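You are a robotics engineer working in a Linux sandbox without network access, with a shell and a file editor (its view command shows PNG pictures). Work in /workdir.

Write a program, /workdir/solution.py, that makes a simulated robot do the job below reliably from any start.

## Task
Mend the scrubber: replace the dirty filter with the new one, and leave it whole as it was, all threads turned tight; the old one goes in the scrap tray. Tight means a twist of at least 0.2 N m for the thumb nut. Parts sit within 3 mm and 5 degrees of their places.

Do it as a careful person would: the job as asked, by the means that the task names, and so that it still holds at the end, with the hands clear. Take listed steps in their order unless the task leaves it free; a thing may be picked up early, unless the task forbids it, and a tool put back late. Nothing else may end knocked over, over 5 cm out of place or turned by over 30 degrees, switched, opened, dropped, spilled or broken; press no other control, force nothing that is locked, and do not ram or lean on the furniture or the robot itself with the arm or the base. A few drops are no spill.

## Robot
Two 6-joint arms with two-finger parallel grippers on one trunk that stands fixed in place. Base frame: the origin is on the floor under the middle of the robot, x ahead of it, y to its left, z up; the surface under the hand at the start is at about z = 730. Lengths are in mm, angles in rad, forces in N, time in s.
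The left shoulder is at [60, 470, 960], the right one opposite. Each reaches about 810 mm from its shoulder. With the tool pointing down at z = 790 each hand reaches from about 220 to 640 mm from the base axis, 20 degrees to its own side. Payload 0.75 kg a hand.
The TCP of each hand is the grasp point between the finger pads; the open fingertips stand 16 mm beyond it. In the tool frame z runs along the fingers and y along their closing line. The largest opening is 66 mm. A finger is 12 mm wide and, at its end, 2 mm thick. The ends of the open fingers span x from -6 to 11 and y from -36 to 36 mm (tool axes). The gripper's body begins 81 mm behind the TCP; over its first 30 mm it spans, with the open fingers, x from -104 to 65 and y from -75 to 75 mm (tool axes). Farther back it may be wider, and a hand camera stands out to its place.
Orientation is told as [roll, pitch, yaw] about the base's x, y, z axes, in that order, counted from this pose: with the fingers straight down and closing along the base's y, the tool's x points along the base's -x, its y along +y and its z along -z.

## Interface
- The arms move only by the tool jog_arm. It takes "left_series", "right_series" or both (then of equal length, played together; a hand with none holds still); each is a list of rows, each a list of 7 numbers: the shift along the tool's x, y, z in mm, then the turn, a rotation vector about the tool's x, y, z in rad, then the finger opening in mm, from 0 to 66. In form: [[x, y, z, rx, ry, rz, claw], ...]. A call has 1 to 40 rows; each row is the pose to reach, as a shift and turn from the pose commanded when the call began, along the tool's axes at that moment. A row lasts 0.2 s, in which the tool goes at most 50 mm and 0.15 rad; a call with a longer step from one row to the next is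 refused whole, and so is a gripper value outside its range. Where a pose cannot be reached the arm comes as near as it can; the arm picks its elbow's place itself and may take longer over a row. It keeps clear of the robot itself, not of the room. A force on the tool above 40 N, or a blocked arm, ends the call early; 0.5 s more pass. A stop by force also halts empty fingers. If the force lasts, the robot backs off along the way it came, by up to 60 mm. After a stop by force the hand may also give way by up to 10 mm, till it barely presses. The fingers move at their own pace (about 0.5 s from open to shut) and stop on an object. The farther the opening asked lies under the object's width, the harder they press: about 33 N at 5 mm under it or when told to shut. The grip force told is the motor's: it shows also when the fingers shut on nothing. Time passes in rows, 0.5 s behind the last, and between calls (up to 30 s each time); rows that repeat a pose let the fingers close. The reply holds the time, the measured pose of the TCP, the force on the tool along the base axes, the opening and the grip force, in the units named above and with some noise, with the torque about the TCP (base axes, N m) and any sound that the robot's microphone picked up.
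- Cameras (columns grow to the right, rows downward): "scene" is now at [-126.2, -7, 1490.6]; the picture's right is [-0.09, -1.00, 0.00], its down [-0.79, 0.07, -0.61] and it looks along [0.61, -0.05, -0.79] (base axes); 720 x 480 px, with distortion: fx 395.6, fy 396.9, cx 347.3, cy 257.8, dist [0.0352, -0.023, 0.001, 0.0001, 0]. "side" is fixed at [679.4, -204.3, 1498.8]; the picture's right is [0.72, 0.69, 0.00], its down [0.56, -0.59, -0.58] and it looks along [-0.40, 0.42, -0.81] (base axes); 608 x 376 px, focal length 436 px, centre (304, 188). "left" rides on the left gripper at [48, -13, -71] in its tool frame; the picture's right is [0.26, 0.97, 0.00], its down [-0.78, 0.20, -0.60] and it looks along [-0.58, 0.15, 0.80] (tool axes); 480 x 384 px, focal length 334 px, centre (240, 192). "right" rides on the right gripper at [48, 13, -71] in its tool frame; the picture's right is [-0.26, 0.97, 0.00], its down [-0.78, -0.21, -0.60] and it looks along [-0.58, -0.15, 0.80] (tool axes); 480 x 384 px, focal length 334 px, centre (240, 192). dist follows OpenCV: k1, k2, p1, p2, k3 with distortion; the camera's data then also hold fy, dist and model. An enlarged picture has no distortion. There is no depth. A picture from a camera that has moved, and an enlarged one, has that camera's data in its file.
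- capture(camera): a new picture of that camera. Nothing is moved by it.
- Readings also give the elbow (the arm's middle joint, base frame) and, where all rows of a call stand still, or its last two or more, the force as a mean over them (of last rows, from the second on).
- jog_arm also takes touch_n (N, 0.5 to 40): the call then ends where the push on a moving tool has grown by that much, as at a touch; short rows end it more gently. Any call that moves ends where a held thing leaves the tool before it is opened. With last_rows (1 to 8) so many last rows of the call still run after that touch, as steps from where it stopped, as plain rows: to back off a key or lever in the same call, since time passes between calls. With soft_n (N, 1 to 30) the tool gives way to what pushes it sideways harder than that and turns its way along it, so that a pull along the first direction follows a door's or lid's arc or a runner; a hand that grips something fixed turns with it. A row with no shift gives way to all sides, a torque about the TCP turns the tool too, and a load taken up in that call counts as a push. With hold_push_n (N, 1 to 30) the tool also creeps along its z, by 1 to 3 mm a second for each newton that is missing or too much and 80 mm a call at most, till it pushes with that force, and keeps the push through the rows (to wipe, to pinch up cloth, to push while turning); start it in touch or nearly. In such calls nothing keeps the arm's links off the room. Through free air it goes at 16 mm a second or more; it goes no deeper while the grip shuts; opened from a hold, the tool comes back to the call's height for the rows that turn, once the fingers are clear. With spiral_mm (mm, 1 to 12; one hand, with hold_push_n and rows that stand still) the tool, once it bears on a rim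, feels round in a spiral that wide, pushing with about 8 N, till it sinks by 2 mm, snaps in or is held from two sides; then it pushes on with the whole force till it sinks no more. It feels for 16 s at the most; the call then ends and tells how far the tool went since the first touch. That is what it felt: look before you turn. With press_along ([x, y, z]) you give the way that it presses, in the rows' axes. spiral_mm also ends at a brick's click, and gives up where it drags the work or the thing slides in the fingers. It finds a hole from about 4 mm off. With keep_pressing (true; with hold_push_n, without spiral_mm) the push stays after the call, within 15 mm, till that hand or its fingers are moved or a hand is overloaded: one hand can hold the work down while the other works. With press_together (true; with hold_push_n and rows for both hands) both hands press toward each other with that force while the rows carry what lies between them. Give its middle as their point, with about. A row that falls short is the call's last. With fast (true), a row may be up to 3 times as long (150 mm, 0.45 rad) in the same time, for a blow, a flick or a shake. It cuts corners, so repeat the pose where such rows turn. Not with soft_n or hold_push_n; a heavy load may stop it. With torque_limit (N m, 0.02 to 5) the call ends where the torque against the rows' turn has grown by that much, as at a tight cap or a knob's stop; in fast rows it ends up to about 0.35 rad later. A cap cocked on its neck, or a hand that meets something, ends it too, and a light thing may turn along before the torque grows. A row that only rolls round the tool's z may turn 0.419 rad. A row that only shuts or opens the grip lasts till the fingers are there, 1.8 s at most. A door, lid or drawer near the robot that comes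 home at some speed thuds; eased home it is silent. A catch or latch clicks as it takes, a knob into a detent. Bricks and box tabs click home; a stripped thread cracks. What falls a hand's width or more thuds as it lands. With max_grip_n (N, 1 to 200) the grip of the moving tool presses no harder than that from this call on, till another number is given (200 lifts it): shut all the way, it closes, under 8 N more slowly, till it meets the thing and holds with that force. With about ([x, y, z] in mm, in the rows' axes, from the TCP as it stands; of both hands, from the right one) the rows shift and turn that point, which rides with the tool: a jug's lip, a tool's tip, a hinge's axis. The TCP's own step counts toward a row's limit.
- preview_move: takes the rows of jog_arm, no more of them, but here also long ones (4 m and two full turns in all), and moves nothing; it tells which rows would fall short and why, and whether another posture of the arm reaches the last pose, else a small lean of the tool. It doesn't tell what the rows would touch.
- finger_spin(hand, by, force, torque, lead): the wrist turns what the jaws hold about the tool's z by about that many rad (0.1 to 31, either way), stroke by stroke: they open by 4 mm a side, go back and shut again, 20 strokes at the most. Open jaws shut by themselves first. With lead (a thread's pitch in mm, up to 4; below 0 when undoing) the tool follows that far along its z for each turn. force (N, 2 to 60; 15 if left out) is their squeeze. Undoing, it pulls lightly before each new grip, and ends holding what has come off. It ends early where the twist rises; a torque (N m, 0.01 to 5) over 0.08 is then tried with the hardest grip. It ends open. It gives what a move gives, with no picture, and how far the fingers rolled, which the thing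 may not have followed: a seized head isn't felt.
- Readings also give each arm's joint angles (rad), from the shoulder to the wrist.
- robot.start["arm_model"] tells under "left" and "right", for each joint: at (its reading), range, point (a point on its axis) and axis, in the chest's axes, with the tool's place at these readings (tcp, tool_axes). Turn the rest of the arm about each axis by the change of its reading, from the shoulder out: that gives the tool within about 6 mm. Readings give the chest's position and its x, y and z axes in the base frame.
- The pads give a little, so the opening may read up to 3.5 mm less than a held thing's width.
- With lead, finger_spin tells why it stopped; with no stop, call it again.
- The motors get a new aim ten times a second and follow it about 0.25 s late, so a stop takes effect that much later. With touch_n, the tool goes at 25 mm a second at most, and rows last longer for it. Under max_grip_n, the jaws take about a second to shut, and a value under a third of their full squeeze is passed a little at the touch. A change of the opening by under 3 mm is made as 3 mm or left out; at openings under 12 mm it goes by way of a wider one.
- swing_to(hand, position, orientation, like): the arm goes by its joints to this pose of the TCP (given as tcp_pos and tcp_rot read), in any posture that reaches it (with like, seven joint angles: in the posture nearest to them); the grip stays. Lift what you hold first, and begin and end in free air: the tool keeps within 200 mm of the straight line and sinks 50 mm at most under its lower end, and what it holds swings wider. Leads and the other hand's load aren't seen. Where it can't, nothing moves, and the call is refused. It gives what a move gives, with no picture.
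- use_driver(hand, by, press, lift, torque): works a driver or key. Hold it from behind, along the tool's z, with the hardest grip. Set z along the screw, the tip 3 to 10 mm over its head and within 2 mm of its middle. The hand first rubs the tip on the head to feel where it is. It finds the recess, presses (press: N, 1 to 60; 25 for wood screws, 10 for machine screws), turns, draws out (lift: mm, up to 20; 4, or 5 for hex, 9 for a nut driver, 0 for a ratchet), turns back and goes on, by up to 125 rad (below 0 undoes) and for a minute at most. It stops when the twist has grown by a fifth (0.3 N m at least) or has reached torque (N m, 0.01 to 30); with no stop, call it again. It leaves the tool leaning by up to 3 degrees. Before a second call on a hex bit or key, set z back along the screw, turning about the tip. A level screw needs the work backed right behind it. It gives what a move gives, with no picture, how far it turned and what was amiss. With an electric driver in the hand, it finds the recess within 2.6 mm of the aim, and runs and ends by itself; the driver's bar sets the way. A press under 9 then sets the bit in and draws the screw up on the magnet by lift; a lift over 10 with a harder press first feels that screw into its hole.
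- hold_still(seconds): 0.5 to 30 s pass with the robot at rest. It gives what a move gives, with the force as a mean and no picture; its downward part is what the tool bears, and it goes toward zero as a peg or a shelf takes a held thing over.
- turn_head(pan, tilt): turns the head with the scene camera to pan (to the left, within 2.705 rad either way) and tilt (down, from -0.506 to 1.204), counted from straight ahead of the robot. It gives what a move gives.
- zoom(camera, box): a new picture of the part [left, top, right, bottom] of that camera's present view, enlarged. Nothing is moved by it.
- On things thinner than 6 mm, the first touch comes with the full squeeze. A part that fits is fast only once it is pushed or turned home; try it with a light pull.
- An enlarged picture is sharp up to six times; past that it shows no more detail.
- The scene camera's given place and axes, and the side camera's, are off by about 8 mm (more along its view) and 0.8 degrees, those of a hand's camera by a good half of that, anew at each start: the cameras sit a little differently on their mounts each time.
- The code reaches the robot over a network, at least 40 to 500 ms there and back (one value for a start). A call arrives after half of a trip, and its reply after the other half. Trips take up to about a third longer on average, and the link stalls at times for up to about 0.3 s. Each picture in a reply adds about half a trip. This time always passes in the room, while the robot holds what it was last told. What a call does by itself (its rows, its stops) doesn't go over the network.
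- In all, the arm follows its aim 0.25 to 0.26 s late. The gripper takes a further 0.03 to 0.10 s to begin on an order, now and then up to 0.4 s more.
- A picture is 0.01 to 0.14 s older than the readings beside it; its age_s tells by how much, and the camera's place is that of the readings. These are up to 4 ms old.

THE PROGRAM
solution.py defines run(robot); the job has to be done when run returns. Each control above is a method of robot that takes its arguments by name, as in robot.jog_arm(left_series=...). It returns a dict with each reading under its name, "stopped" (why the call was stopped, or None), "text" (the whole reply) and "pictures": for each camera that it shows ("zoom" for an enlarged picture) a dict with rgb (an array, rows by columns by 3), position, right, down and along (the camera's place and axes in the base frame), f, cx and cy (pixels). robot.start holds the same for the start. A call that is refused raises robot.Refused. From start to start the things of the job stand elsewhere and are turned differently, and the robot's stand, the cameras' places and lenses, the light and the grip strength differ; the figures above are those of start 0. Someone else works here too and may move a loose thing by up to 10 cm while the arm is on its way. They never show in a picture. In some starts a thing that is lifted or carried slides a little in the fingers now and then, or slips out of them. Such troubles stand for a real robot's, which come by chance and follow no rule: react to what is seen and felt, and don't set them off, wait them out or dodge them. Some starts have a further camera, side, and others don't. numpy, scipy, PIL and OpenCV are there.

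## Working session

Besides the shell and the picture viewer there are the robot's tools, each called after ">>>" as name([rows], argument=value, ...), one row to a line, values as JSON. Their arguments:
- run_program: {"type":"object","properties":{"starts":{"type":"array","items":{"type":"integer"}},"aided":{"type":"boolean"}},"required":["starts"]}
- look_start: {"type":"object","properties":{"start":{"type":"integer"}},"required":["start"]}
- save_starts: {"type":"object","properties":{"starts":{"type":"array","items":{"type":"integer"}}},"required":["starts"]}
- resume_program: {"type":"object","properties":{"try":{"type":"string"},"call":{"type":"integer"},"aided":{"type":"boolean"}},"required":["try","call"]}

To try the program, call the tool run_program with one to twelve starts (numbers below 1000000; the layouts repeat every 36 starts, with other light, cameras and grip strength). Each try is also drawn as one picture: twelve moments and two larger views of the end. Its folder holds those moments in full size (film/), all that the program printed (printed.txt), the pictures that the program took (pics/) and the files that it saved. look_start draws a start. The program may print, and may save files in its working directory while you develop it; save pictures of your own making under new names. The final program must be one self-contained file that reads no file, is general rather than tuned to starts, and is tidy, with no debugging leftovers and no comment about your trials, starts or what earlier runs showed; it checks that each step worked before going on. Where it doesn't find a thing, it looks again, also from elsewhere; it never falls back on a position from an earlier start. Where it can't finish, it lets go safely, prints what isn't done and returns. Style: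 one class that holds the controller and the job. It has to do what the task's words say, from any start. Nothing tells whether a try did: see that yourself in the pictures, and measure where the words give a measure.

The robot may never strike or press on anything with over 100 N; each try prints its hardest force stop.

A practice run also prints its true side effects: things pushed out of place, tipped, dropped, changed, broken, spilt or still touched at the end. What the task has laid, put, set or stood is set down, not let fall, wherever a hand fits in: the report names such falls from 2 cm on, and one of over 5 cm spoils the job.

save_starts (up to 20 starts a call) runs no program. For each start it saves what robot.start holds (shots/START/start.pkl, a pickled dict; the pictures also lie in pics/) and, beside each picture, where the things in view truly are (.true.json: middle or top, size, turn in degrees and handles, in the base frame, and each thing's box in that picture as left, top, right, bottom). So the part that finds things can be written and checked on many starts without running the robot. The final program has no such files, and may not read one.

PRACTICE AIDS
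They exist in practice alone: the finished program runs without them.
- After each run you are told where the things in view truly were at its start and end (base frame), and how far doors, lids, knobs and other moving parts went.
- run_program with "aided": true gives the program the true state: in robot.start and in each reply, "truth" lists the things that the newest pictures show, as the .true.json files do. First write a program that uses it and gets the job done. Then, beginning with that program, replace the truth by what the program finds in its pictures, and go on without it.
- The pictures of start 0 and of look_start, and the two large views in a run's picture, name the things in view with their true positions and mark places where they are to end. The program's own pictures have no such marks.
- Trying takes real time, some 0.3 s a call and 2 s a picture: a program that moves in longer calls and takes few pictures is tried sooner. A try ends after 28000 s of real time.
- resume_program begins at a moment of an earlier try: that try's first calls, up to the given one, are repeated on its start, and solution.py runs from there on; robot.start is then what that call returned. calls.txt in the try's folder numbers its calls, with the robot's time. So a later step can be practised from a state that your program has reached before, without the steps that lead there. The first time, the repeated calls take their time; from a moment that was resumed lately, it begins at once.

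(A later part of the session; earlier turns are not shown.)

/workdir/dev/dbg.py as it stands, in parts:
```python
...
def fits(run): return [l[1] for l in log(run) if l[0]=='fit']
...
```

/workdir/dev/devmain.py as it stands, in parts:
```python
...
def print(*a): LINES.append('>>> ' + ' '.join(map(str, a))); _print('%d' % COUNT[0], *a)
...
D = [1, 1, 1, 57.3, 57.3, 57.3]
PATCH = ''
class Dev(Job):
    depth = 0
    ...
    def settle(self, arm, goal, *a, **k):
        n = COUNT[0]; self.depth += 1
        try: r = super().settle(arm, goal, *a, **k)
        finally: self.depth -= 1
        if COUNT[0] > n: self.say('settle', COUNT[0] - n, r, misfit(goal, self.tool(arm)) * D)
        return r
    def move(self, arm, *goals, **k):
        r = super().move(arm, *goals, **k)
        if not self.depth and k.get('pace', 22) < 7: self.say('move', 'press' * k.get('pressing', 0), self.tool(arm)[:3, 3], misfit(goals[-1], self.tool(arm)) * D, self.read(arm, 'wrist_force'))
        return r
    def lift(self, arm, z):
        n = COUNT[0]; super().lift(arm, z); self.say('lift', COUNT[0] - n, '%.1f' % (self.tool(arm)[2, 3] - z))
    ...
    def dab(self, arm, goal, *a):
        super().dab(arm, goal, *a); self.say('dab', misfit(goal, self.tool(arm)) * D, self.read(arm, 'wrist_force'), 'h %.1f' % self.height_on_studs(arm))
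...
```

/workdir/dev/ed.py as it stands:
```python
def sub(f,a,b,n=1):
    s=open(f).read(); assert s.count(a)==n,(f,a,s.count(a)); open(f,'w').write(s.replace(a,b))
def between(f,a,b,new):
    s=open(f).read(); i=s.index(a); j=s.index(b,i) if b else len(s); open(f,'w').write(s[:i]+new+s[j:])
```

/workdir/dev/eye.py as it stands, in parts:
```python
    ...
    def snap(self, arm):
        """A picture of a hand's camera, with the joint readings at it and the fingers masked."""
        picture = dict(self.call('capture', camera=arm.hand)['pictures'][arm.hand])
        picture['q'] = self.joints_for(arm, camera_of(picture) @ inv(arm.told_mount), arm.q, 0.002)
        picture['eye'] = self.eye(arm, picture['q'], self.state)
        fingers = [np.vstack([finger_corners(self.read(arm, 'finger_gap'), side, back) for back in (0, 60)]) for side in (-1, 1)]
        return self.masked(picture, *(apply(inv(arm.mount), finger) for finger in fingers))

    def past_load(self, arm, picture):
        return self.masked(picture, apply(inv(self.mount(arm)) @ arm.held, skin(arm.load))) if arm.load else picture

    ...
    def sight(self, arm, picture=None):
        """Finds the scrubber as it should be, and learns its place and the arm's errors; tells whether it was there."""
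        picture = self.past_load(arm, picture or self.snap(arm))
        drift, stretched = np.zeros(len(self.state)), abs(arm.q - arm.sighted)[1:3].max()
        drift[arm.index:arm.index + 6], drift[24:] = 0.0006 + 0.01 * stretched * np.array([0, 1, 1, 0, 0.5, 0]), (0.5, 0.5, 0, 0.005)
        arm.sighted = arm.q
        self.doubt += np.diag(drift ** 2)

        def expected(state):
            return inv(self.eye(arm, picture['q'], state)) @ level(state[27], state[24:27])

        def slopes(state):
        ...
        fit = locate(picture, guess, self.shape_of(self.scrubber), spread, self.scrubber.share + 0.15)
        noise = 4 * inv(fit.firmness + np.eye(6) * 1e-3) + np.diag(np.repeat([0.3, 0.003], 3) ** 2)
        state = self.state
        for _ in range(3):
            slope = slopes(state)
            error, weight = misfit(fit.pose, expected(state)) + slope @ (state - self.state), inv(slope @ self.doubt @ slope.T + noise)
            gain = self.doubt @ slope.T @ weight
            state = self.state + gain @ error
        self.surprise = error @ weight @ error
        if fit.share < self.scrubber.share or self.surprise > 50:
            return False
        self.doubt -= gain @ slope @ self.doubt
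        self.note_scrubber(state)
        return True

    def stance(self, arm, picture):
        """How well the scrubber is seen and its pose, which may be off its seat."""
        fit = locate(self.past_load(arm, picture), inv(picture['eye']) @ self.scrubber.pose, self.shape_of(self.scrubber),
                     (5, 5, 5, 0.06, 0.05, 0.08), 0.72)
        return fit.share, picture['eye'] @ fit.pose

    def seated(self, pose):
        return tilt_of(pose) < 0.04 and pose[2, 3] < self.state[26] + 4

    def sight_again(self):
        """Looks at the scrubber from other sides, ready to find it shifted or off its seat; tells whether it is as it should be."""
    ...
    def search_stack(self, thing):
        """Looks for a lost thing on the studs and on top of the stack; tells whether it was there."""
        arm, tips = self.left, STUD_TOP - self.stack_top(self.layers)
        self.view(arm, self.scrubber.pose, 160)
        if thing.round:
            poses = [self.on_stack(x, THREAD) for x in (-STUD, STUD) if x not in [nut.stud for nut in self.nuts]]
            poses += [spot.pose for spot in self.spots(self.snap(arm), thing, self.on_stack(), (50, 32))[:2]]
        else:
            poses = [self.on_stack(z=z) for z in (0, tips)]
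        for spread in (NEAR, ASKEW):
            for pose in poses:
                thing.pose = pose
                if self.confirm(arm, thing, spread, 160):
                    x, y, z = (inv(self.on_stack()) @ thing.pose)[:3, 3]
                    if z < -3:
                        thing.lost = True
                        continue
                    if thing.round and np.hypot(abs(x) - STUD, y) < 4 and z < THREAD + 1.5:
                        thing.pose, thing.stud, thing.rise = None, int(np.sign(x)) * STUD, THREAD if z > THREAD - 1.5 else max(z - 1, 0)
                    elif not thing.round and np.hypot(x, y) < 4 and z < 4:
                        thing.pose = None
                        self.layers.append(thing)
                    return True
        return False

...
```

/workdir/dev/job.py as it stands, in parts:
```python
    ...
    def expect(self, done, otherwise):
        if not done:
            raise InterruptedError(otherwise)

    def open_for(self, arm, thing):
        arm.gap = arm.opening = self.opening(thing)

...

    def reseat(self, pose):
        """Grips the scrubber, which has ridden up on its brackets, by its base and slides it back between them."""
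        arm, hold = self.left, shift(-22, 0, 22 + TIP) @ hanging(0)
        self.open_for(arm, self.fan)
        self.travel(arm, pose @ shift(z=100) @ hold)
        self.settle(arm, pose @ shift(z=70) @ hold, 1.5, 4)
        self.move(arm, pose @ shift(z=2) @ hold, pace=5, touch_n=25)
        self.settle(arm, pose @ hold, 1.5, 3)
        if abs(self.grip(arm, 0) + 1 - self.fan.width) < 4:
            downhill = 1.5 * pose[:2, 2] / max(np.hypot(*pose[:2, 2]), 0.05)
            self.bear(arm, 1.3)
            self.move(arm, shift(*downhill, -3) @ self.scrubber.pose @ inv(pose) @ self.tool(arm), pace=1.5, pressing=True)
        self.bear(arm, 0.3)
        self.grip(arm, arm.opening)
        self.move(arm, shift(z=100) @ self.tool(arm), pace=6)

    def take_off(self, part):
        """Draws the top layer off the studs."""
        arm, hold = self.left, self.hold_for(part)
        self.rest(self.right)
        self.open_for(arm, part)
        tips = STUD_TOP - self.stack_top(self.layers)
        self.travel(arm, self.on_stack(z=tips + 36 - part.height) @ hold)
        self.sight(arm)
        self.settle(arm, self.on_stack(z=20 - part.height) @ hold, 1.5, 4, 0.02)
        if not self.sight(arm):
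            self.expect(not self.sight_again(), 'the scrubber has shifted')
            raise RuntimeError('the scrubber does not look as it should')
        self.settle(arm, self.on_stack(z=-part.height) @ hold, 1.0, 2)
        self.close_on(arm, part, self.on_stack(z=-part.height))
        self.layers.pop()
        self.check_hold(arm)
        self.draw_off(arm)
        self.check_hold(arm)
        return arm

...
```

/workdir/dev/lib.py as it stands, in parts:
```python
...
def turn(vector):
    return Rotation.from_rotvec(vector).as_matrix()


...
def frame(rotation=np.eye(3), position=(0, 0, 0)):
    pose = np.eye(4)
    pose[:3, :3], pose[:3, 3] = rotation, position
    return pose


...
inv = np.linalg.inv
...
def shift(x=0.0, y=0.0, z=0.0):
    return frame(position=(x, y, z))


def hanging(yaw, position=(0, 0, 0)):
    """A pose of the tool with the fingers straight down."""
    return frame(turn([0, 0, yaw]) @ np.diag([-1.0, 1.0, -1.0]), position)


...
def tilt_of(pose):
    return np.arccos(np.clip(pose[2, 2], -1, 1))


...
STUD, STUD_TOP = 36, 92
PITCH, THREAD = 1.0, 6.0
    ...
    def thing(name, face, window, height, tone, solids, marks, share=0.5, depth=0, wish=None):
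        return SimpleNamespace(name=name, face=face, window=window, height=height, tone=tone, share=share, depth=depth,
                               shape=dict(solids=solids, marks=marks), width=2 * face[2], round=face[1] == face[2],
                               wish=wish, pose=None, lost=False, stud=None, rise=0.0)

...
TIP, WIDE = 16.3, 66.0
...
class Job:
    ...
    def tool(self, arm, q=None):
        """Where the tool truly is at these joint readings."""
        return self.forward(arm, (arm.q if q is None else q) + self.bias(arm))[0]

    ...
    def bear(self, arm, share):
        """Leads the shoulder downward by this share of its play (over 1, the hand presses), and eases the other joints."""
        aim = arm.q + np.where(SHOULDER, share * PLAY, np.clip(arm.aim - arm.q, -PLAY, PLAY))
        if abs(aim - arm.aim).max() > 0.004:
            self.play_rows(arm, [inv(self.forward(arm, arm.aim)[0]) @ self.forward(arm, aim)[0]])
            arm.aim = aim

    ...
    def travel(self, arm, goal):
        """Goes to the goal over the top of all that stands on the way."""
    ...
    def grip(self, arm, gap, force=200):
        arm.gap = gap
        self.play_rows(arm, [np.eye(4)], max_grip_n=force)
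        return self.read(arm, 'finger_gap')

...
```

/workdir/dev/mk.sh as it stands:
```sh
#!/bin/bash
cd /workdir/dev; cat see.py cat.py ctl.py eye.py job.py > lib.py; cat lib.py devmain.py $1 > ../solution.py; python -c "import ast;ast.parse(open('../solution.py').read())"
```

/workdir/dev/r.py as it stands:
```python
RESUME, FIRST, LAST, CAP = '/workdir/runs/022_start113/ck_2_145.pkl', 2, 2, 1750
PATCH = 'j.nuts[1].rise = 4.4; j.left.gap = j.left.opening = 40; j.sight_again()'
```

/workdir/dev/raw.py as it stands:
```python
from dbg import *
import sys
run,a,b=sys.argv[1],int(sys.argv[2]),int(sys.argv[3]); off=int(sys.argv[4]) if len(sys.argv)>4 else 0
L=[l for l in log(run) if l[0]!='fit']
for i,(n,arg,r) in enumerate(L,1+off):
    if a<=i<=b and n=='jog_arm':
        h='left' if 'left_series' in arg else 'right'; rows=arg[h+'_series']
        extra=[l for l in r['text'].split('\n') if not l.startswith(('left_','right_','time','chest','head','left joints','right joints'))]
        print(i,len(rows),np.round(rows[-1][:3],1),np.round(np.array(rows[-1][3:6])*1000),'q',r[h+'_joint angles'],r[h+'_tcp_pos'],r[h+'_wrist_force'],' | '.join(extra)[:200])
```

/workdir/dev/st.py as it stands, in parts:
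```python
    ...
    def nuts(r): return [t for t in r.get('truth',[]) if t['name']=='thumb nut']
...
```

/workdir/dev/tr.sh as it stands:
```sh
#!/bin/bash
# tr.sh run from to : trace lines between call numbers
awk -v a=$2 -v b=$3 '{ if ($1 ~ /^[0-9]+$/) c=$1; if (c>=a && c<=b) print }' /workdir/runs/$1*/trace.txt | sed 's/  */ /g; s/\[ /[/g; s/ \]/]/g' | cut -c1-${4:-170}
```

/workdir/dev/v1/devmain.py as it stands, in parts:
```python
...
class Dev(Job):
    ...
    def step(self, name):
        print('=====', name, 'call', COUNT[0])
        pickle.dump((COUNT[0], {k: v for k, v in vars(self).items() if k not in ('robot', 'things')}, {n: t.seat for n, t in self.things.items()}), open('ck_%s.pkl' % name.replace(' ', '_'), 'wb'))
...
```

```bash
cd /workdir/dev; ./tr.sh 024 190 256 150 | grep -v " settle " | head -64; python - <<'E'
from dbg import *
F=fits('024'); print([(i,f['call'],round(f['fit']['share'],2)) for i,f in enumerate(F)][:14])
E
python dbg.py 024 0 1 2 3
```

```text
190 t446 roll J7 -0.539 gap 53.4 32.6 F [2.2, -1.3, 6.8] M -0.06 [441.6 61.3 783.3]
192 t450 TRUE base 442,35,791,-85,2; fan 441,36,820,-86,2; cart 442,36,802,-86,2; old 442,36,782,-86,2; nut 444,-1,838,104,2
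192 t450 move press [444.3 63.1 785.] [-12.8 -0.9 -9. 0.9 1.7 -3.8] [4.1, 1.1, 5.1]
194 t452 TRUE base 438,37,789,-85,6; fan 435,36,819,-85,6; cart 437,36,800,-85,6; old 439,37,780,-85,6; nut 436,0,836,103,6
195 t456 move [440. 64.4 879.2] [2.6 0.1 6.1 -0.8 -0.7 0.3] [-0.7, 0.1, -3.5]
203 t475 move [441.1 61.6 789.4] [-1. 1.5 -4.8 0.6 0.3 -0.2] [0.9, -1.1, 2.2]
208 t482 roll J7 -0.543 gap 53.4 32.8 F [3.0, -4.9, 0.5] M 0.03 [440.6 63.7 781.6]
210 t485 TRUE base 437,37,791,-89,2; fan 436,37,821,-89,2; cart 436,36,802,-89,2; old 437,37,782,-89,2; nut 436,1,839,99,2
210 t485 move press [440.1 63.7 782.9] [-8.2 -1.1 -9.5 0.7 1.5 -0.9] [-2.4, 4.4, 3.8]
212 t487 TRUE base 434,35,789,-89,5; fan 431,34,819,-90,5; cart 433,35,800,-90,5; old 435,35,780,-90,5; nut 430,-2,836,99,5
213 t492 move [438.9 65. 880.5] [0.8 -1.5 2.5 -0.4 -0.3 -0.2] [-1.1, 0.5, -2.9]
218 t502 move [437.8 62.5 782.2] [-0.1 -0.5 1. -0.1 0.1 0.2] [0.5, -0.8, 0.8]
219 t504 roll J7 -0.627 gap 53.4 32.8 F [-2.5, 1.8, 7.5] M 0.0 [437.7 62.6 781.9]
221 t507 TRUE base 435,36,790,-90,2; fan 433,35,820,-90,2; cart 434,35,801,-90,2; old 435,35,781,-90,2; nut 433,0,838,99,2
221 t507 move press [438.4 63. 782.6] [-6.7 -0.4 -7.2 0.4 1.4 0.1] [-0.9, 4.8, 4.4]
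222 t508 TRUE base 433,36,791,-90,2
223 t509 TRUE base 431,35,788,-90,5; fan 428,35,818,-90,5; cart 429,35,799,-90,5; old 431,35,779,-90,5; nut 427,-1,836,99,5
224 t513 move [436.3 63.9 878.] [1.5 -1.9 5.5 -0.6 -0.5 -0.3] [-2.3, 0.0, -3.7]
224 t513 ===== 2 take off the right nut
226 t518 sight left True #6 0.50 [0.6 0.5 6.9 -0.4 -0.1 -0.1] s14 [434.9 39.4 738.4] -89.5 [-14 18 -10 -4 4 -43] 
230 t523 sight left True #7 0.50 [-0.7 -0.7 -0.3 -1.2 0.4 -0.1] s25 [436.9 37.7 738.1] -89.6 [-14 27 -29 -6 6 -43] 
231 t523 sight left True #8 0.50 [-0.1 -0.3 0.3 -0.8 0.2 -0.] s14 [438.1 36.9 737.8] -89.6 [-14 32 -39 -7 8 -44] 
231 t523 rise None exp 4.40 #9 0.29 [-0.2 -0.8 1.6 0.1 0. -0.]
>>> Trying again: the right nut is not on its stud.
233 t531 move [436.8 3.7 894.3] [1.6 -2.5 5.3 1.5 1.1 -0.1] [4.5, -4.5, -0.9]
233 t531 ===== 2 take off the right nut
235 t537 spots right nut 0.24 [437.8 -2.5 822.1] y-90 t0.0
237 t539 look left right nut False #11 0.23 [-0.7 3.7 1.2 -0.1 0.1 -0.] [437.9 72.9 827.8] y-90 t0.0
239 t541 look left right nut True #12 0.63 [1.5 -2. -3.9 0.9 0. 0.] [436.3 -0.7 823.9] y-90 t0.0
241 t544 look left right nut True #13 0.67 [-0.4 -3.2 2.3 1. 0.1 0.] [433.1 -0.3 826.3] y-90 t0.0
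241 t544 plan right nut left 0.15 [3.5 0. 21.6] [433.1 -0.3 826.3] y-180 t0.0
243 t551 look left right nut True #14 0.72 [-2.9 -1.2 -1.9 -0.6 0.1 -0.] [436. 1. 824.3] y-180 t0.0
245 t553 look left right nut True #15 0.59 [0.9 1. -2.3 0.1 0.5 0.] [435.2 -0. 822.1] y-180 t0.0
246 t556 move [431.9 -0. 846.8] [-0.2 -0.1 -2.1 0.2 0.1 0.1] [2.2, -2.3, 1.8]
248 t558 roll J7 -2.132 gap 24.7 33.3 F [-6.8, 9.8, 1.8] M -0.04 [431.4 0.3 844.]
249 t560 TRUE base 430,36,801,-90,5; fan 426,36,831,-90,5; cart 428,36,812,-90,5; old 430,36,792,-90,5; nut 426,0,849,99,5
249 t560 move [430.3 1.2 857.7] [1.1 -0.9 1.3 -0.6 -0.4 -0.2] [-3.4, 4.6, -5.3]
250 t560 hold right nut True #16 0.51 [-0. -0.2 -1.1 0.1 3.7 0.] [-0.3 0.3 -1.5 0.3 -4.9 0.2]
251 t560 spots scrap tray 0.56 [450.3 205.7 738.7] y0 t0.0
251 t560 spots new filter 0.75 [352.7 -92.5 737.5] y-45 t0.0; 0.08 [588.2 -146.7 737.5] y-91 t0.0; 0.08 [272.7 -213.2 738.] y0 t0.0; 0.07 [591.5 151. 
251 t560 place right nut [347.9 66.2 737.8] y0 t0.0
252 t570 STOP row 34 (left hand): the force on the tool passed its limit at 51 N (the readings are from after the stop)
252 t570 TRUE base 345,32,791,88,10; fan 351,33,820,89,10; cart 348,33,802,89,10; old 345,33,782,88,10; nut 297,66,747,-14,10 355,68,838,-83,10
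>>> Trying again: the left hand was stopped.
253 t573 TRUE base 343,35,823,88,11; fan 349,35,852,88,10; cart 345,36,833,88,10; old 342,36,814,88,10; nut 296,66,745,-14,0 353,70,870,-83,11
253 t573 move [365.5 67.5 871.6] [2.2 -1.9 7.2 -0.9 -0.9 0.1] [-1.0, 0.8, -6.3]
253 t573 ===== 2 take off the right nut
254 t573 spots scrap tray 0.44 [450.7 205.8 738.6] y0 t0.0
254 t573 spots new filter 0.76 [352.7 -92.5 737.5] y-45 t0.0; 0.09 [588.2 -114.6 737.7] y-89 t0.0; 0.08 [272.7 -213.3 738.] y0 t0.0; 0.08 [587.6 -56.9
254 t573 place right nut [347.9 66.2 737.8] y0 t0.0
255 t576 STOP row 7 (left hand): the force on the tool passed its limit at 51 N (the readings are from after the stop)
255 t576 TRUE base 341,32,792,88,11; fan 348,32,821,88,11; cart 344,32,802,88,11; old 341,32,782,88,11; nut 297,65,747,-15,11 352,67,838,-83,11
>>> Trying again: the left hand was stopped.
256 t579 TRUE base 341,35,823,88,10; fan 347,35,852,88,10; cart 344,35,833,88,10; old 340,36,814,88,10; nut 296,65,745,-14,0 351,70,871,-83,10
256 t579 move [363.7 66.9 871.9] [0.9 -2.2 7.3 -0.9 -0.4 0.1] [-0.4, 0.6, -6.4]
256 t579 ===== 2 take off the right nut
[(0, 147, np.float64(0.72)), (1, 158, np.float64(0.64)), (2, 170, np.float64(0.64)), (3, 186, np.float64(0.74)), (4, 197, np.float64(0.67)), (5, 215, np.float64(0.67)), (6, 226, np.float64(0.5)), (7, 230, np.float64(0.5)), (8, 231, np.float64(0.5)), (9, 231, np.float64(0.29)), (10, 235, np.float64(0.67)), (11, 237, np.float64(0.23)), (12, 239, np.float64(0.63)), (13, 241, np.float64(0.67))]
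```

View /tmp/a.png

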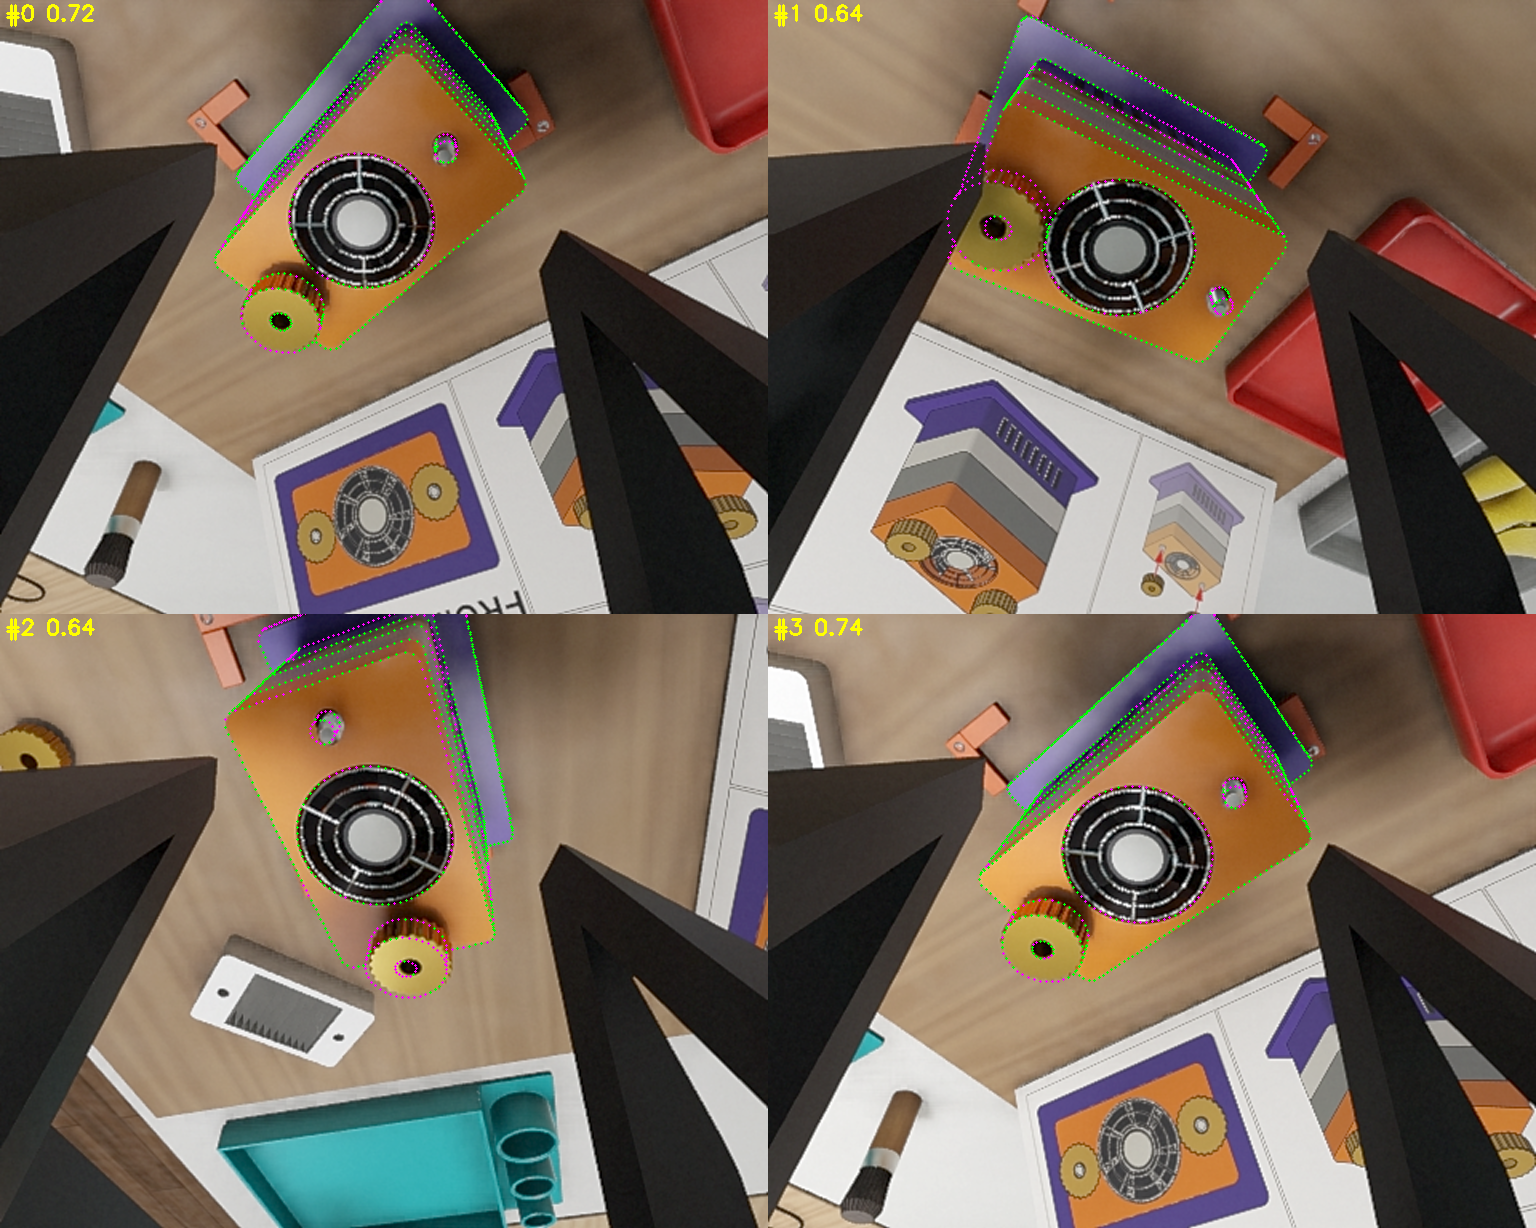

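```bash
cd /workdir/dev; python - <<'E'
from ed import *
between('job.py','    def reseat(self','    def take_off','''    def reseat(self, pose):
        """Lifts the scrubber, which has ridden up on its brackets, by its base and sets it back, one corner first."""
        arm, hold = self.left, hanging(0, (-22, 0, 22 + TIP))
        self.open_for(arm, self.fan)
        self.travel(arm, pose @ shift(z=100) @ hold)
        self.settle(arm, pose @ shift(z=70) @ hold, 1.5, 4)
        self.move(arm, pose @ shift(z=2) @ hold, pace=5, touch_n=25)
        self.settle(arm, pose @ hold, 1.5, 3)
        if abs(self.grip(arm, 0) + 1 - self.fan.width) < 4:
            hold[:3, 3] = (inv(pose) @ self.tool(arm))[:3, 3] * (1, 0, 1)

            def tipped(gap, z):
                return self.scrubber.pose @ frame(turn([0.095, -0.07, 0]), (gap, gap, z + 7.5)) @ hold

            self.lift(arm, self.tool(arm)[2, 3] + 14)
            self.settle(arm, tipped(4, 12), 1.2, 3)
            self.dab(arm, tipped(4, 0), 4, 0.008)
            self.move(arm, tipped(-4, -4), pace=1.5, pressing=True)
        self.bear(arm, 0.3)
        self.grip(arm, arm.opening)
        self.move(arm, shift(z=100) @ self.tool(arm), pace=6)

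''')
sub('eye.py','''        picture = self.past_load(arm, picture or self.snap(arm))
        drift''','''        picture = self.past_load(arm, picture or self.snap(arm))
        drift''')
sub('eye.py','''        self.surprise = error @ weight @ error
        if fit.share < self.scrubber.share or self.surprise > 50:
            return False
''','''        self.surprise = error @ weight @ error
        if fit.share < self.scrubber.share or self.surprise > 50:
            return False
        if fit.share < 0.6 and spread[3:].max() < 0.03:
            share, pose = self.stance(arm, picture)
            if share > fit.share + 0.08 and not self.seated(pose):
                return False
''')
sub('eye.py','''                    if z < -3:
''','''                    if z < -6:
''')
sub('eye.py',"np.hypot(abs(x) - STUD, y) < 4 and z < THREAD + 1.5:","np.hypot(abs(x) - STUD, y) < 7 and z < THREAD + 3 and tilt_of(thing.pose) < 0.15:")
sub('job.py','''                        self.sight_again()
                return step()''','''                        self.expect(self.sight_again(), 'the scrubber is not seen on its seat')
                return step()''')
E
./mk.sh r.py
```

```text
(no output)
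```

>>> resume_program(try="022_start113", call=231, aided=true)

```text
start 113: the program crashed; ended at 431 s after 44 calls; force stops 0; side effects: af base is still touched; af worn is still touched; picture: runs/025_start113/film.png
truly, at the start (base frame, mm): filter middle [348.0, -98.0, 748.0], turned 135.0 degrees; carbon cartridge middle [430.0, 35.0, 796.0], turned -90.0 degrees; scrubber fan middle [430.0, 35.0, 815.0], turned -90.0 degrees; thumb nut middle [430.0, 71.0, 829.0], turned -90.0 degrees; thumb nut middle [430.0, -1.0, 829.0], turned -90.0 degrees; dirty filter middle [430.0, 35.0, 776.0], turned -90.0 degrees; scrap top [450.0, 200.0, 743.0], turned -90.0 degrees; pump spray bottle middle [340.0, 317.0, 785.0], turned -90.0 degrees; air scrubber base middle [430.0, 35.0, 785.0], turned -90.0 degrees; scrap tray middle [450.0, 200.0, 751.0], turned -90.0 degrees; adhesive cap middle [272.0, 315.0, 742.0], turned -90.0 degrees; air scrubber project board middle [495.0, 35.0, 737.0], turned -90.0 degrees; bed adhesive stick middle [340.0, 383.0, 773.0], turned -90.0 degrees; spray cap middle [272.0, 375.0, 743.0], turned -90.0 degrees; cleaning caddy middle [375.0, -321.0, 747.0], turned -90.0 degrees; round dusting brush middle [552.0, -265.0, 773.0], turned -90.0 degrees
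truly, at the end (base frame, mm): filter middle [348.0, -98.0, 748.0], turned 135.0 degrees; carbon cartridge middle [429.0, 36.0, 800.0], turned -90.0 degrees; scrubber fan middle [429.0, 36.0, 819.0], turned -90.0 degrees; thumb nut middle [296.0, 65.0, 745.0], turned -13.0 degrees; thumb nut middle [428.0, 1.0, 838.0], turned 99.0 degrees; dirty filter middle [429.0, 36.0, 780.0], turned -90.0 degrees; scrap top [450.0, 200.0, 743.0], turned -90.0 degrees; air scrubber base middle [429.0, 36.0, 790.0], turned -90.0 degrees; air scrubber project board middle [495.0, 35.0, 737.0], turned -90.0 degrees; scrap tray middle [450.0, 200.0, 751.0], turned -90.0 degrees; scrubber leaflet middle [674.0, 35.0, 872.0], turned -90.0 degrees; pump spray bottle middle [340.0, 317.0, 785.0], turned -90.0 degrees; cleaning caddy middle [375.0, -321.0, 747.0], turned -90.0 degrees; adhesive cap middle [272.0, 315.0, 742.0], turned -90.0 degrees; fan lead plug middle [238.0, -539.0, 735.0], turned -180.0 degrees; switch lead plug middle [326.0, -547.0, 735.0], turned -180.0 degrees
Traceback (most recent call last):
  File "solution.py", line 1573, in run
    exec(PATCH)
    ~~~~^^^^^^^
  File "<string>", line 1, in <module>
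  File "solution.py", line 777, in sight_again
    self.reseat(pose)
    ~~~~~~~~~~~^^^^^^
  File "solution.py", line 1131, in reseat
    self.settle(arm, tipped(4, 12), 1.2, 3)
    ~~~~~~~~~~~^^^^^^^^^^^^^^^^^^^^^^^^^^^^
  File "solution.py", line 1539, in settle
    try: r = super().settle(arm, goal, *a, **k)
             ~~~~~~~~~~~~~~^^^^^^^^^^^^^^^^^^^^
  File "solution.py", line 618, in settle
    self.move(arm, goal, pace=8)
    ~~~~~~~~~^^^^^^^^^^^^^^^^^^^
  File "solution.py", line 1544, in move
    r = super().move(arm, *goals, **k)
  File "solution.py", line 549, in move
    return self.drive(arm, path[1:-1], **options)
           ~~~~~~~~~~^^^^^^^^^^^^^^^^^^^^^^^^^^^^
  File "solution.py", line 530, in drive
    if not self.play_rows(arm, aims + aims[-1:], **options):
           ~~~~~~~~~~~~~~^^^^^^^^^^^^^^^^^^^^^^^^^^^^^^^^^^
  File "solution.py", line 1554, in play_rows
    r = super().play_rows(arm, aims, **k)
  File "solution.py", line 517, in play_rows
    raise InterruptedError(f'the {arm.hand} hand was stopped')
InterruptedError: the left hand was stopped
```

```bash
cd /workdir/dev; ./tr.sh 025 0 200 150 | head -50
```

```text
awk: fatal: cannot open file `/workdir/runs/025*/trace.txt' for reading: No such file or directory
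```

```bash
cd /workdir/dev; python - <<'E'
from ed import *
sub('devmain.py',"                return step()\n","                if FAIL: FAIL.pop(); raise InterruptedError('test')\n                return step()\n")
sub('devmain.py',"PATCH = ''\n","PATCH, FAIL = '', []\n")
E
cat > r.py <<'E'
RESUME, FIRST, LAST, CAP = '/workdir/runs/022_start113/ck_2_145.pkl', 2, 2, 520
PATCH = 'j.nuts[1].rise = 4.4; j.left.gap = j.left.opening = 40; FAIL.append(1)'
E
./mk.sh r.py
```

```text
(no output)
```

>>> resume_program(try="022_start113", call=231, aided=true)

```text
start 113: the program ran to its end; ended at 520 s after 98 calls; force stops 0; side effects: none; picture: runs/026_start113/film.png
truly, at the start (base frame, mm): filter middle [348.0, -98.0, 748.0], turned 135.0 degrees; carbon cartridge middle [430.0, 35.0, 796.0], turned -90.0 degrees; scrubber fan middle [430.0, 35.0, 815.0], turned -90.0 degrees; thumb nut middle [430.0, 71.0, 829.0], turned -90.0 degrees; thumb nut middle [430.0, -1.0, 829.0], turned -90.0 degrees; dirty filter middle [430.0, 35.0, 776.0], turned -90.0 degrees; scrap top [450.0, 200.0, 743.0], turned -90.0 degrees; pump spray bottle middle [340.0, 317.0, 785.0], turned -90.0 degrees; air scrubber base middle [430.0, 35.0, 785.0], turned -90.0 degrees; scrap tray middle [450.0, 200.0, 751.0], turned -90.0 degrees; adhesive cap middle [272.0, 315.0, 742.0], turned -90.0 degrees; air scrubber project board middle [495.0, 35.0, 737.0], turned -90.0 degrees; bed adhesive stick middle [340.0, 383.0, 773.0], turned -90.0 degrees; spray cap middle [272.0, 375.0, 743.0], turned -90.0 degrees; cleaning caddy middle [375.0, -321.0, 747.0], turned -90.0 degrees; round dusting brush middle [552.0, -265.0, 773.0], turned -90.0 degrees
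truly, at the end (base frame, mm): filter middle [348.0, -98.0, 748.0], turned 135.0 degrees; carbon cartridge middle [430.0, 37.0, 799.0], turned -90.0 degrees; scrubber fan middle [430.0, 38.0, 818.0], turned -90.0 degrees; thumb nut middle [296.0, 65.0, 745.0], turned -13.0 degrees; thumb nut middle [430.0, 2.0, 840.0], turned 169.0 degrees; dirty filter middle [430.0, 35.0, 779.0], turned -90.0 degrees; scrap top [450.0, 200.0, 743.0], turned -90.0 degrees; air scrubber base middle [430.0, 36.0, 788.0], turned -90.0 degrees; air scrubber project board middle [495.0, 35.0, 737.0], turned -90.0 degrees; scrap tray middle [450.0, 200.0, 751.0], turned -90.0 degrees; scrubber leaflet middle [674.0, 35.0, 872.0], turned -90.0 degrees; cleaning caddy middle [375.0, -321.0, 747.0], turned -90.0 degrees; pump spray bottle middle [340.0, 317.0, 785.0], turned -90.0 degrees; fan lead plug middle [238.0, -539.0, 735.0], turned -180.0 degrees; switch lead plug middle [326.0, -547.0, 735.0], turned -180.0 degrees; adhesive cap middle [272.0, 315.0, 742.0], turned -90.0 degrees
145 Trying again: test.
218 Trying again: the scrubber has shifted.
243 Traceback (most recent call last):
  File "solution.py", line 1577, in run
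    try: j.run()
         ~~~~~^^
  File "solution.py", line 1478, in run
    self.attempt(step)
    ~~~~~~~~~~~~^^^^^^
  File "solution.py", line 1459, in attempt
    self.expect(self.sight_again(), 'the scrubber is not seen on its seat')
                ~~~~~~~~~~~~~~~~^^
  File "solution.py", line 777, in sight_again
    self.reseat(pose)
    ~~~~~~~~~~~^^^^^^
  File "solution.py", line 1136, in reseat
    self.move(arm, shift(z=100) @ self.tool(arm), pace=6)
    ~~~~~~~~~^^^^^^^^^^^^^^^^^^^^^^^^^^^^^^^^^^^^^^^^^^^^
  File "solution.py", line 1544, in move
    r = super().move(arm, *goals, **k)
  File "solution.py", line 549, in move
    return self.drive(arm, path[1:-1], **options)
           ~~~~~~~~~~^^^^^^^^^^^^^^^^^^^^^^^^^^^^
  File "solution.py", line 530, in drive
    if not self.play_rows(arm, aims + aims[-1:], **options):
           ~~~~~~~~~~~~~~^^^^^^^^^^^^^^^^^^^^^^^^^^^^^^^^^^
  File "solution.py", line 1554, in play_rows
    r = super().play_rows(arm, aims, **k)
  File "solution.py", line 509, in play_rows
    stopped = self.call('jog_arm', **{arm.hand + '_series': rows}, **options)['stopped']
              ~~~~~~~~~^^^^^^^^^^^^^^^^^^^^^^^^^^^^^^^^^^^^^^^^^^^^^^^^^^^^^^
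  File "solution.py", line 1512, in call
    if self.reply['time'] > CAP: raise SystemError('cap')
                                 ^^^^^^^^^^^^^^^^^^^^^^^^
SystemError: cap

243 t 520.2 cpu 8
```

```bash
cd /workdir/dev; ./tr.sh 026 0 230 130 | head -70
```

```text
145 t352 ===== 2 take off the right nut
>>> Trying again: test.
146 t357 TRUE base 436,31,790,-79,5; tray 450,200,751,-90,0; fan 433,32,819,-79,5; cart 435,31,800,-78,5; old 437,31,781,-78,5; ne
149 t362 settle 1 True [-0.2 0.8 -0.4 0.2 0. -0.]
150 t366 move [435.1 57.9 783.7] [0.3 -0.3 0.3 -0.2 -0.1 0.3] [-0.9, 0.7, 1.2]
151 t368 roll J7 -0.442 gap 53.4 33.1 F [-0.9, -0.8, 6.0] M 0.03 [435.3 58. 783.3]
152 t369 TRUE fan 432,32,821,-79,5; cart 434,31,802,-78,5; nut 439,-4,840,110,5
153 t370 TRUE base 439,28,807,-79,7; fan 435,29,836,-79,7; cart 437,28,817,-78,7; old 440,28,797,-78,7; nut 441,-6,856,110,7
153 t370 lift 2 2.4
154 t372 TRUE base 429,34,805,-90,7; fan 426,36,834,-90,7; cart 428,35,816,-89,7; old 430,33,796,-89,7; nut 425,1,855,99,7
154 t372 settle 1 True [0.2 0.6 -1. 0.1 -0.1 -0.2]
155 t373 TRUE base 431,33,804,-90,7; fan 428,36,833,-90,7; cart 430,34,815,-89,7; old 432,32,795,-89,7; nut 427,1,854,99,7
156 t374 TRUE base 431,33,802,-90,7; fan 427,36,831,-90,7; cart 429,34,812,-89,7; old 432,33,793,-89,7; nut 427,1,852,99,7
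156 t374 settle 2 True [-0.1 -0.7 -1.6 -0.1 -0.2 -0.]
158 t378 TRUE base 429,34,792,-90,7; fan 425,36,821,-90,7; cart 427,35,803,-90,7; old 430,33,783,-90,7; nut 424,1,842,99,7
158 t378 dab [0.3 0.4 -0.2 -0.1 0.3 0.1] [-2.2, 3.4, 1.7] h -57.9
159 t380 TRUE base 425,38,793,-90,8; fan 421,41,822,-90,8; cart 423,39,804,-90,8; old 426,38,784,-90,8; nut 420,6,843,99,8
159 t380 move press [428.8 65.4 785.5] [-3.5 4. -4.7 0.8 0.8 0.3] [8.0, -9.7, -4.0]
161 t382 TRUE base 430,35,785,-90,0; fan 429,34,815,-90,0; cart 430,35,796,-90,0; old 429,34,776,-90,0; nut 430,-1,833,99,0
162 t386 move [429.1 66.4 887.6] [0.2 -0.8 -1.9 0.5 0.4 -0.1] [-0.2, 0.7, -3.0]
164 t391 sight left True #2 0.65 [0.8 0.6 0. 0.6 0.3 -0.4] s8 [432.8 39.9 739.9] -89.7 [-14 -2 2 -1 10 -43] 
164 t391 ===== 2 take off the right nut
166 t400 sight left True #3 0.62 [-0.1 0.3 0.8 0.5 0.3 -0.3] s8 [432.3 40. 739.8] -89.8 [-14 -2 5 0 9 -40] 
168 t403 settle 2 True [1.4 -1. -0. 1.8 1.4 0.1]
169 t403 sight left True #4 0.62 [0. 0.3 -0.2 0.4 0.3 -0.1] s5 [432.3 39.7 739.8] -89.9 [-14 -2 5 2 9 -40] 
170 t403 sight left True #5 0.62 [-0.1 0.1 -0.1 0.3 0.3 -0.] s4 [432.2 39.6 739.8] -89.9 [-14 -2 5 3 8 -39] 
170 t403 rise 2.47 exp 4.40 #6 0.53 [-0.3 0.5 -1.9 -0.1 -0.1 0.]
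174 t408 settle 3 True [0.1 -0.3 3.1 1. 0.9 0.]
176 t412 roll J7 -2.747 gap 25.4 8.5 F [6.1, -7.3, 8.5] M 0.03 [432. 4.7 846.1]
177 t415 TRUE nut 430,-1,834,49,0
177 t415 roll J7 2.729 gap 25.4 8.6 F [6.2, -6.7, 3.9] M -0.04 [432.4 5.9 845.8]
179 t417 lift 1 -0.9
181 t421 sight left True #7 0.64 [-0.2 -0.7 -0.2 0.2 0.4 0.5] s8 [431.7 39.3 739.8] -89.4 [-15 -2 4 4 8 -39] 
181 t421 rise 3.38 exp 5.27 #8 0.61 [-0.3 0.4 -1.9 -0.1 -0.2 -0.]
185 t426 settle 3 True [0.5 -1.3 2.4 0.9 0.7 0.2]
187 t429 roll J7 -2.750 gap 25.4 8.6 F [-6.4, 9.4, -0.4] M 0.0 [431.1 4.7 846.2]
188 t431 TRUE base 428,35,787,-90,2; fan 426,35,816,-90,2; cart 428,35,797,-90,2; old 428,34,777,-90,2; nut 427,-1,836,-144,2
188 t431 roll J7 0.178 gap 25.4 8.7 F [4.4, -4.2, 1.0] M -0.02 [430.9 3.8 848.4]
189 t432 TRUE base 430,35,785,-90,0; fan 430,34,815,-90,0; cart 430,34,796,-90,0; old 430,34,776,-90,0; nut 430,-1,834,-144,0
191 t435 lift 2 2.4
193 t437 sight left True #9 0.68 [0.3 0.1 -0.2 -0.8 0.1 0.2] s15 [432.8 38.6 739.7] -89.4 [-15 0 -1 2 9 -40] 
193 t437 rise 5.09 exp 5.65 #10 0.58 [-0.7 -0.3 -0.6 -0.1 -0.2 0.]
198 t444 settle 4 True [0.9 0.6 0.4 1.8 1.4 0.2]
200 t447 roll J7 -2.741 gap 25.2 7.9 F [-3.6, 6.1, 2.3] M 0.0 [432. 3.5 855.4]
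201 t448 TRUE fan 430,36,815,-90,0
205 t453 settle 3 True [0. -0.7 -1. 1.6 1.3 -0.2]
207 t455 roll J7 -2.738 gap 25.2 8.2 F [2.0, -3.3, 0.3] M 0.0 [432.9 4.1 849.2]
208 t459 TRUE cart 430,36,797,-90,1; nut 430,0,836,169,1
208 t459 roll J7 2.734 gap 25.4 8.6 F [-1.7, 2.5, -2.6] M -0.05 [433.4 5.2 850.6]
209 t460 roll J7 2.745 gap 24.7 32.1 F [-6.7, 9.0, -4.7] M 0.0 [433.7 4.9 850.5]
211 t462 TRUE base 430,35,789,-90,0; fan 431,36,818,-90,0; cart 431,36,799,-90,0; old 431,34,779,-90,0; nut 430,-1,839,170,0
212 t464 lift 3 -5.7
213 t464 hold right nut True #11 0.54 [0.9 -0.9 0.5 0.2 0.8 0.] [-0.6 0.4 1.4 1.1 -1.1 0.]
214 t467 TRUE base 432,33,792,-90,1; fan 432,35,822,-90,1; cart 432,34,803,-90,1; old 432,32,783,-90,1; nut 431,-2,843,170,1
214 t467 move press [434.7 4. 857.4] [-1.1 0.9 -11.9 0.8 0.5 -0.1] [-7.3, 9.4, -3.0]
215 t468 TRUE base 433,31,796,-90,2; fan 433,33,826,-90,2; cart 433,32,807,-90,2; old 433,30,787,-90,2; nut 432,-3,847,170,2
216 t469 TRUE base 434,29,791,-89,0; fan 434,28,821,-89,0; cart 434,28,802,-89,0; old 434,28,782,-89,0; nut 434,-7,841,170,0
216 t469 lift 0 2.8
218 t472 sight left False #13 0.70 [5.8 4.5 6.2 0.2 0.1 0.7] s153 [432.8 38.6 739.7] -89.4 [-15 0 -1 2 9 -40] 
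>>> Trying again: the scrubber has shifted.
220 t478 move [436.8 -0.8 930.7] [-0.3 1.5 -21.9 3.3 2.8 0.3] [7.5, -8.5, 0.6]
224 t488 settle 1 True [-0.8 1. -2.9 0.2 0.3 0.4]
225 t492 move [436.3 53.8 785.2] [0.4 1.4 0.9 0.1 0.3 0.] [1.1, -1.9, 2.4]
226 t494 roll J7 -0.669 gap 53.4 33.2 F [4.1, -3.4, 12.0] M -0.01 [436.5 54.4 784.4]
228 t496 TRUE base 435,27,807,-89,1; fan 435,26,837,-89,1; cart 435,26,818,-89,1; old 436,26,798,-89,1; nut 435,-9,858,170,1
228 t496 lift 2 2.1
229 t498 TRUE base 428,33,804,-90,6; fan 425,34,834,-90,6; cart 427,33,815,-90,6; old 429,32,795,-90,6; nut 423,0,856,170,6
229 t498 settle 1 True [0.8 0.7 -0.4 -0.2 -0. -0.]
230 t499 TRUE base 429,33,802,-90,7; fan 426,35,832,-90,7; cart 428,33,813,-90,7; old 430,32,793,-90,7; nut 424,1,854,170,7
230 t499 settle 1 True [0.9 -1.3 -2.2 -0.5 -0. 0.1]
```

```bash
cd /workdir/dev; python raw.py 026 203 221 145 | cut -c1-260; grep -h " lift " ../runs/022*/trace.txt | awk '{print $4, ($5<-3?"short":($5>4?"over":"ok"))}' | sort | uniq -c
```

```text
203 3 [-3.5 -4.5 20.2] [ 14. -32.  -5.] q [0.913, 1.077, 0.0, 0.517, -0.002, 1.524, -2.737] [425.8, -2.4, 843.9] [-0.8, 0.0, 2.0] 
204 3 [  3.4   1.3 -28.1] [-14.  35.   2.] q [0.913, 1.072, 0.0, 0.531, -0.002, 1.524, -2.737] [424.4, -0.3, 842.6] [5.8, -8.4, -0.5] 
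205 2 [ 4.3  1.7 -7.2] [-14.  32.   2.] q [0.911, 1.044, 0.0, 0.557, -0.003, 1.496, -2.737] [426.6, -2.5, 850.8] [4.2, -5.2, -2.0] 
206 1 [-4.  -1.7 17.7] [ 12. -28.   0.] q [0.911, 1.044, 0.0, 0.564, -0.003, 1.487, -2.738] [426.8, -2.6, 849.0] [-0.3, 0.8, -0.1] 
207 1 [0. 0. 0.] [0. 0. 0.] q [0.911, 1.044, 0.0, 0.564, -0.003, 1.487, -2.738] [427.3, -2.2, 849.0] [2.0, -3.3, 0.3] 
208 14 [0. 0. 0.] [  0.   0. 795.] q [0.909, 1.045, 0.0, 0.555, -0.003, 1.497, 2.735] [428.0, -1.2, 850.3] [-1.7, 2.5, -2.6] 
209 1 [0. 0. 0.] [0. 0. 0.] q [0.909, 1.045, 0.0, 0.557, -0.002, 1.496, 2.745] [428.2, -1.5, 850.2] [-6.7, 9.0, -4.7] 
210 3 [  5.   -2.2 -26.1] [17. 40. -0.] q [0.909, 1.045, 0.0, 0.557, -0.003, 1.494, 2.747] [428.4, -1.6, 850.3] [-2.0, 4.4, -6.3] 
211 3 [ 1.8 -0.8 -8.9] [ 6. 14. -0.] q [0.908, 1.042, 0.0, 0.555, -0.003, 1.497, 2.747] [428.6, -1.5, 853.1] [5.5, -7.2, -6.2] 
212 3 [ 1.3 -0.5 -6.1] [ 4. 10. -0.] q [0.908, 1.033, 0.0, 0.569, -0.003, 1.489, 2.747] [428.3, -1.2, 853.6] [2.6, -3.3, -7.2] 
214 4 [-6.   2.9 31.9] [-19. -42.   2.] q [0.908, 1.025, 0.0, 0.574, 0.0, 1.482, 2.747] [429.3, -2.4, 857.1] [-7.3, 9.4, -3.0] 
215 1 [  3.7  -1.5 -18.9] [12. 28. -1.] q [0.908, 1.025, 0.0, 0.562, 0.0, 1.487, 2.747] [430.0, -3.6, 861.3] [-3.6, 5.4, -5.5] 
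216 1 [0. 0. 0.] [0. 0. 0.] q [0.908, 1.021, 0.0, 0.571, 0.0, 1.475, 2.747] [430.6, -4.2, 860.6] [9.0, -11.5, -0.2] 
217 14 [0. 0. 0.] [   0.    0. -786.] q [0.908, 1.018, 0.0, 0.553, 0.0, 1.487, -2.74] [431.0, -5.3, 867.5] [-4.0, 5.8, -2.4] 
219 1 [0. 0. 0.] [0. 0. 0.] q [0.908, 1.018, 0.0, 0.552, 0.0, 1.489, -2.745] [430.8, -5.7, 868.7] [1.2, -1.1, -0.3] 
220 11 [  7.6   3.3 -71.1] [-36.  84.  -0.] q [0.911, 0.922, 0.0, 0.538, -0.003, 1.525, -2.747] [431.2, -7.1, 930.7] [7.5, -8.5, 0.6] 
221 25 [-56.3 -46.9  33.6] [  211.    53. -2819.] q [0.873, 0.728, 0.0, 1.026, -0.002, 1.372, 0.033] [408.6, 54.6, 889.7] [7.9, -7.9, -0.5] 
      4 0 ok
    250 1 ok
     13 1 over
    148 2 ok
      9 2 over
     14 3 ok
      1 3 over
```

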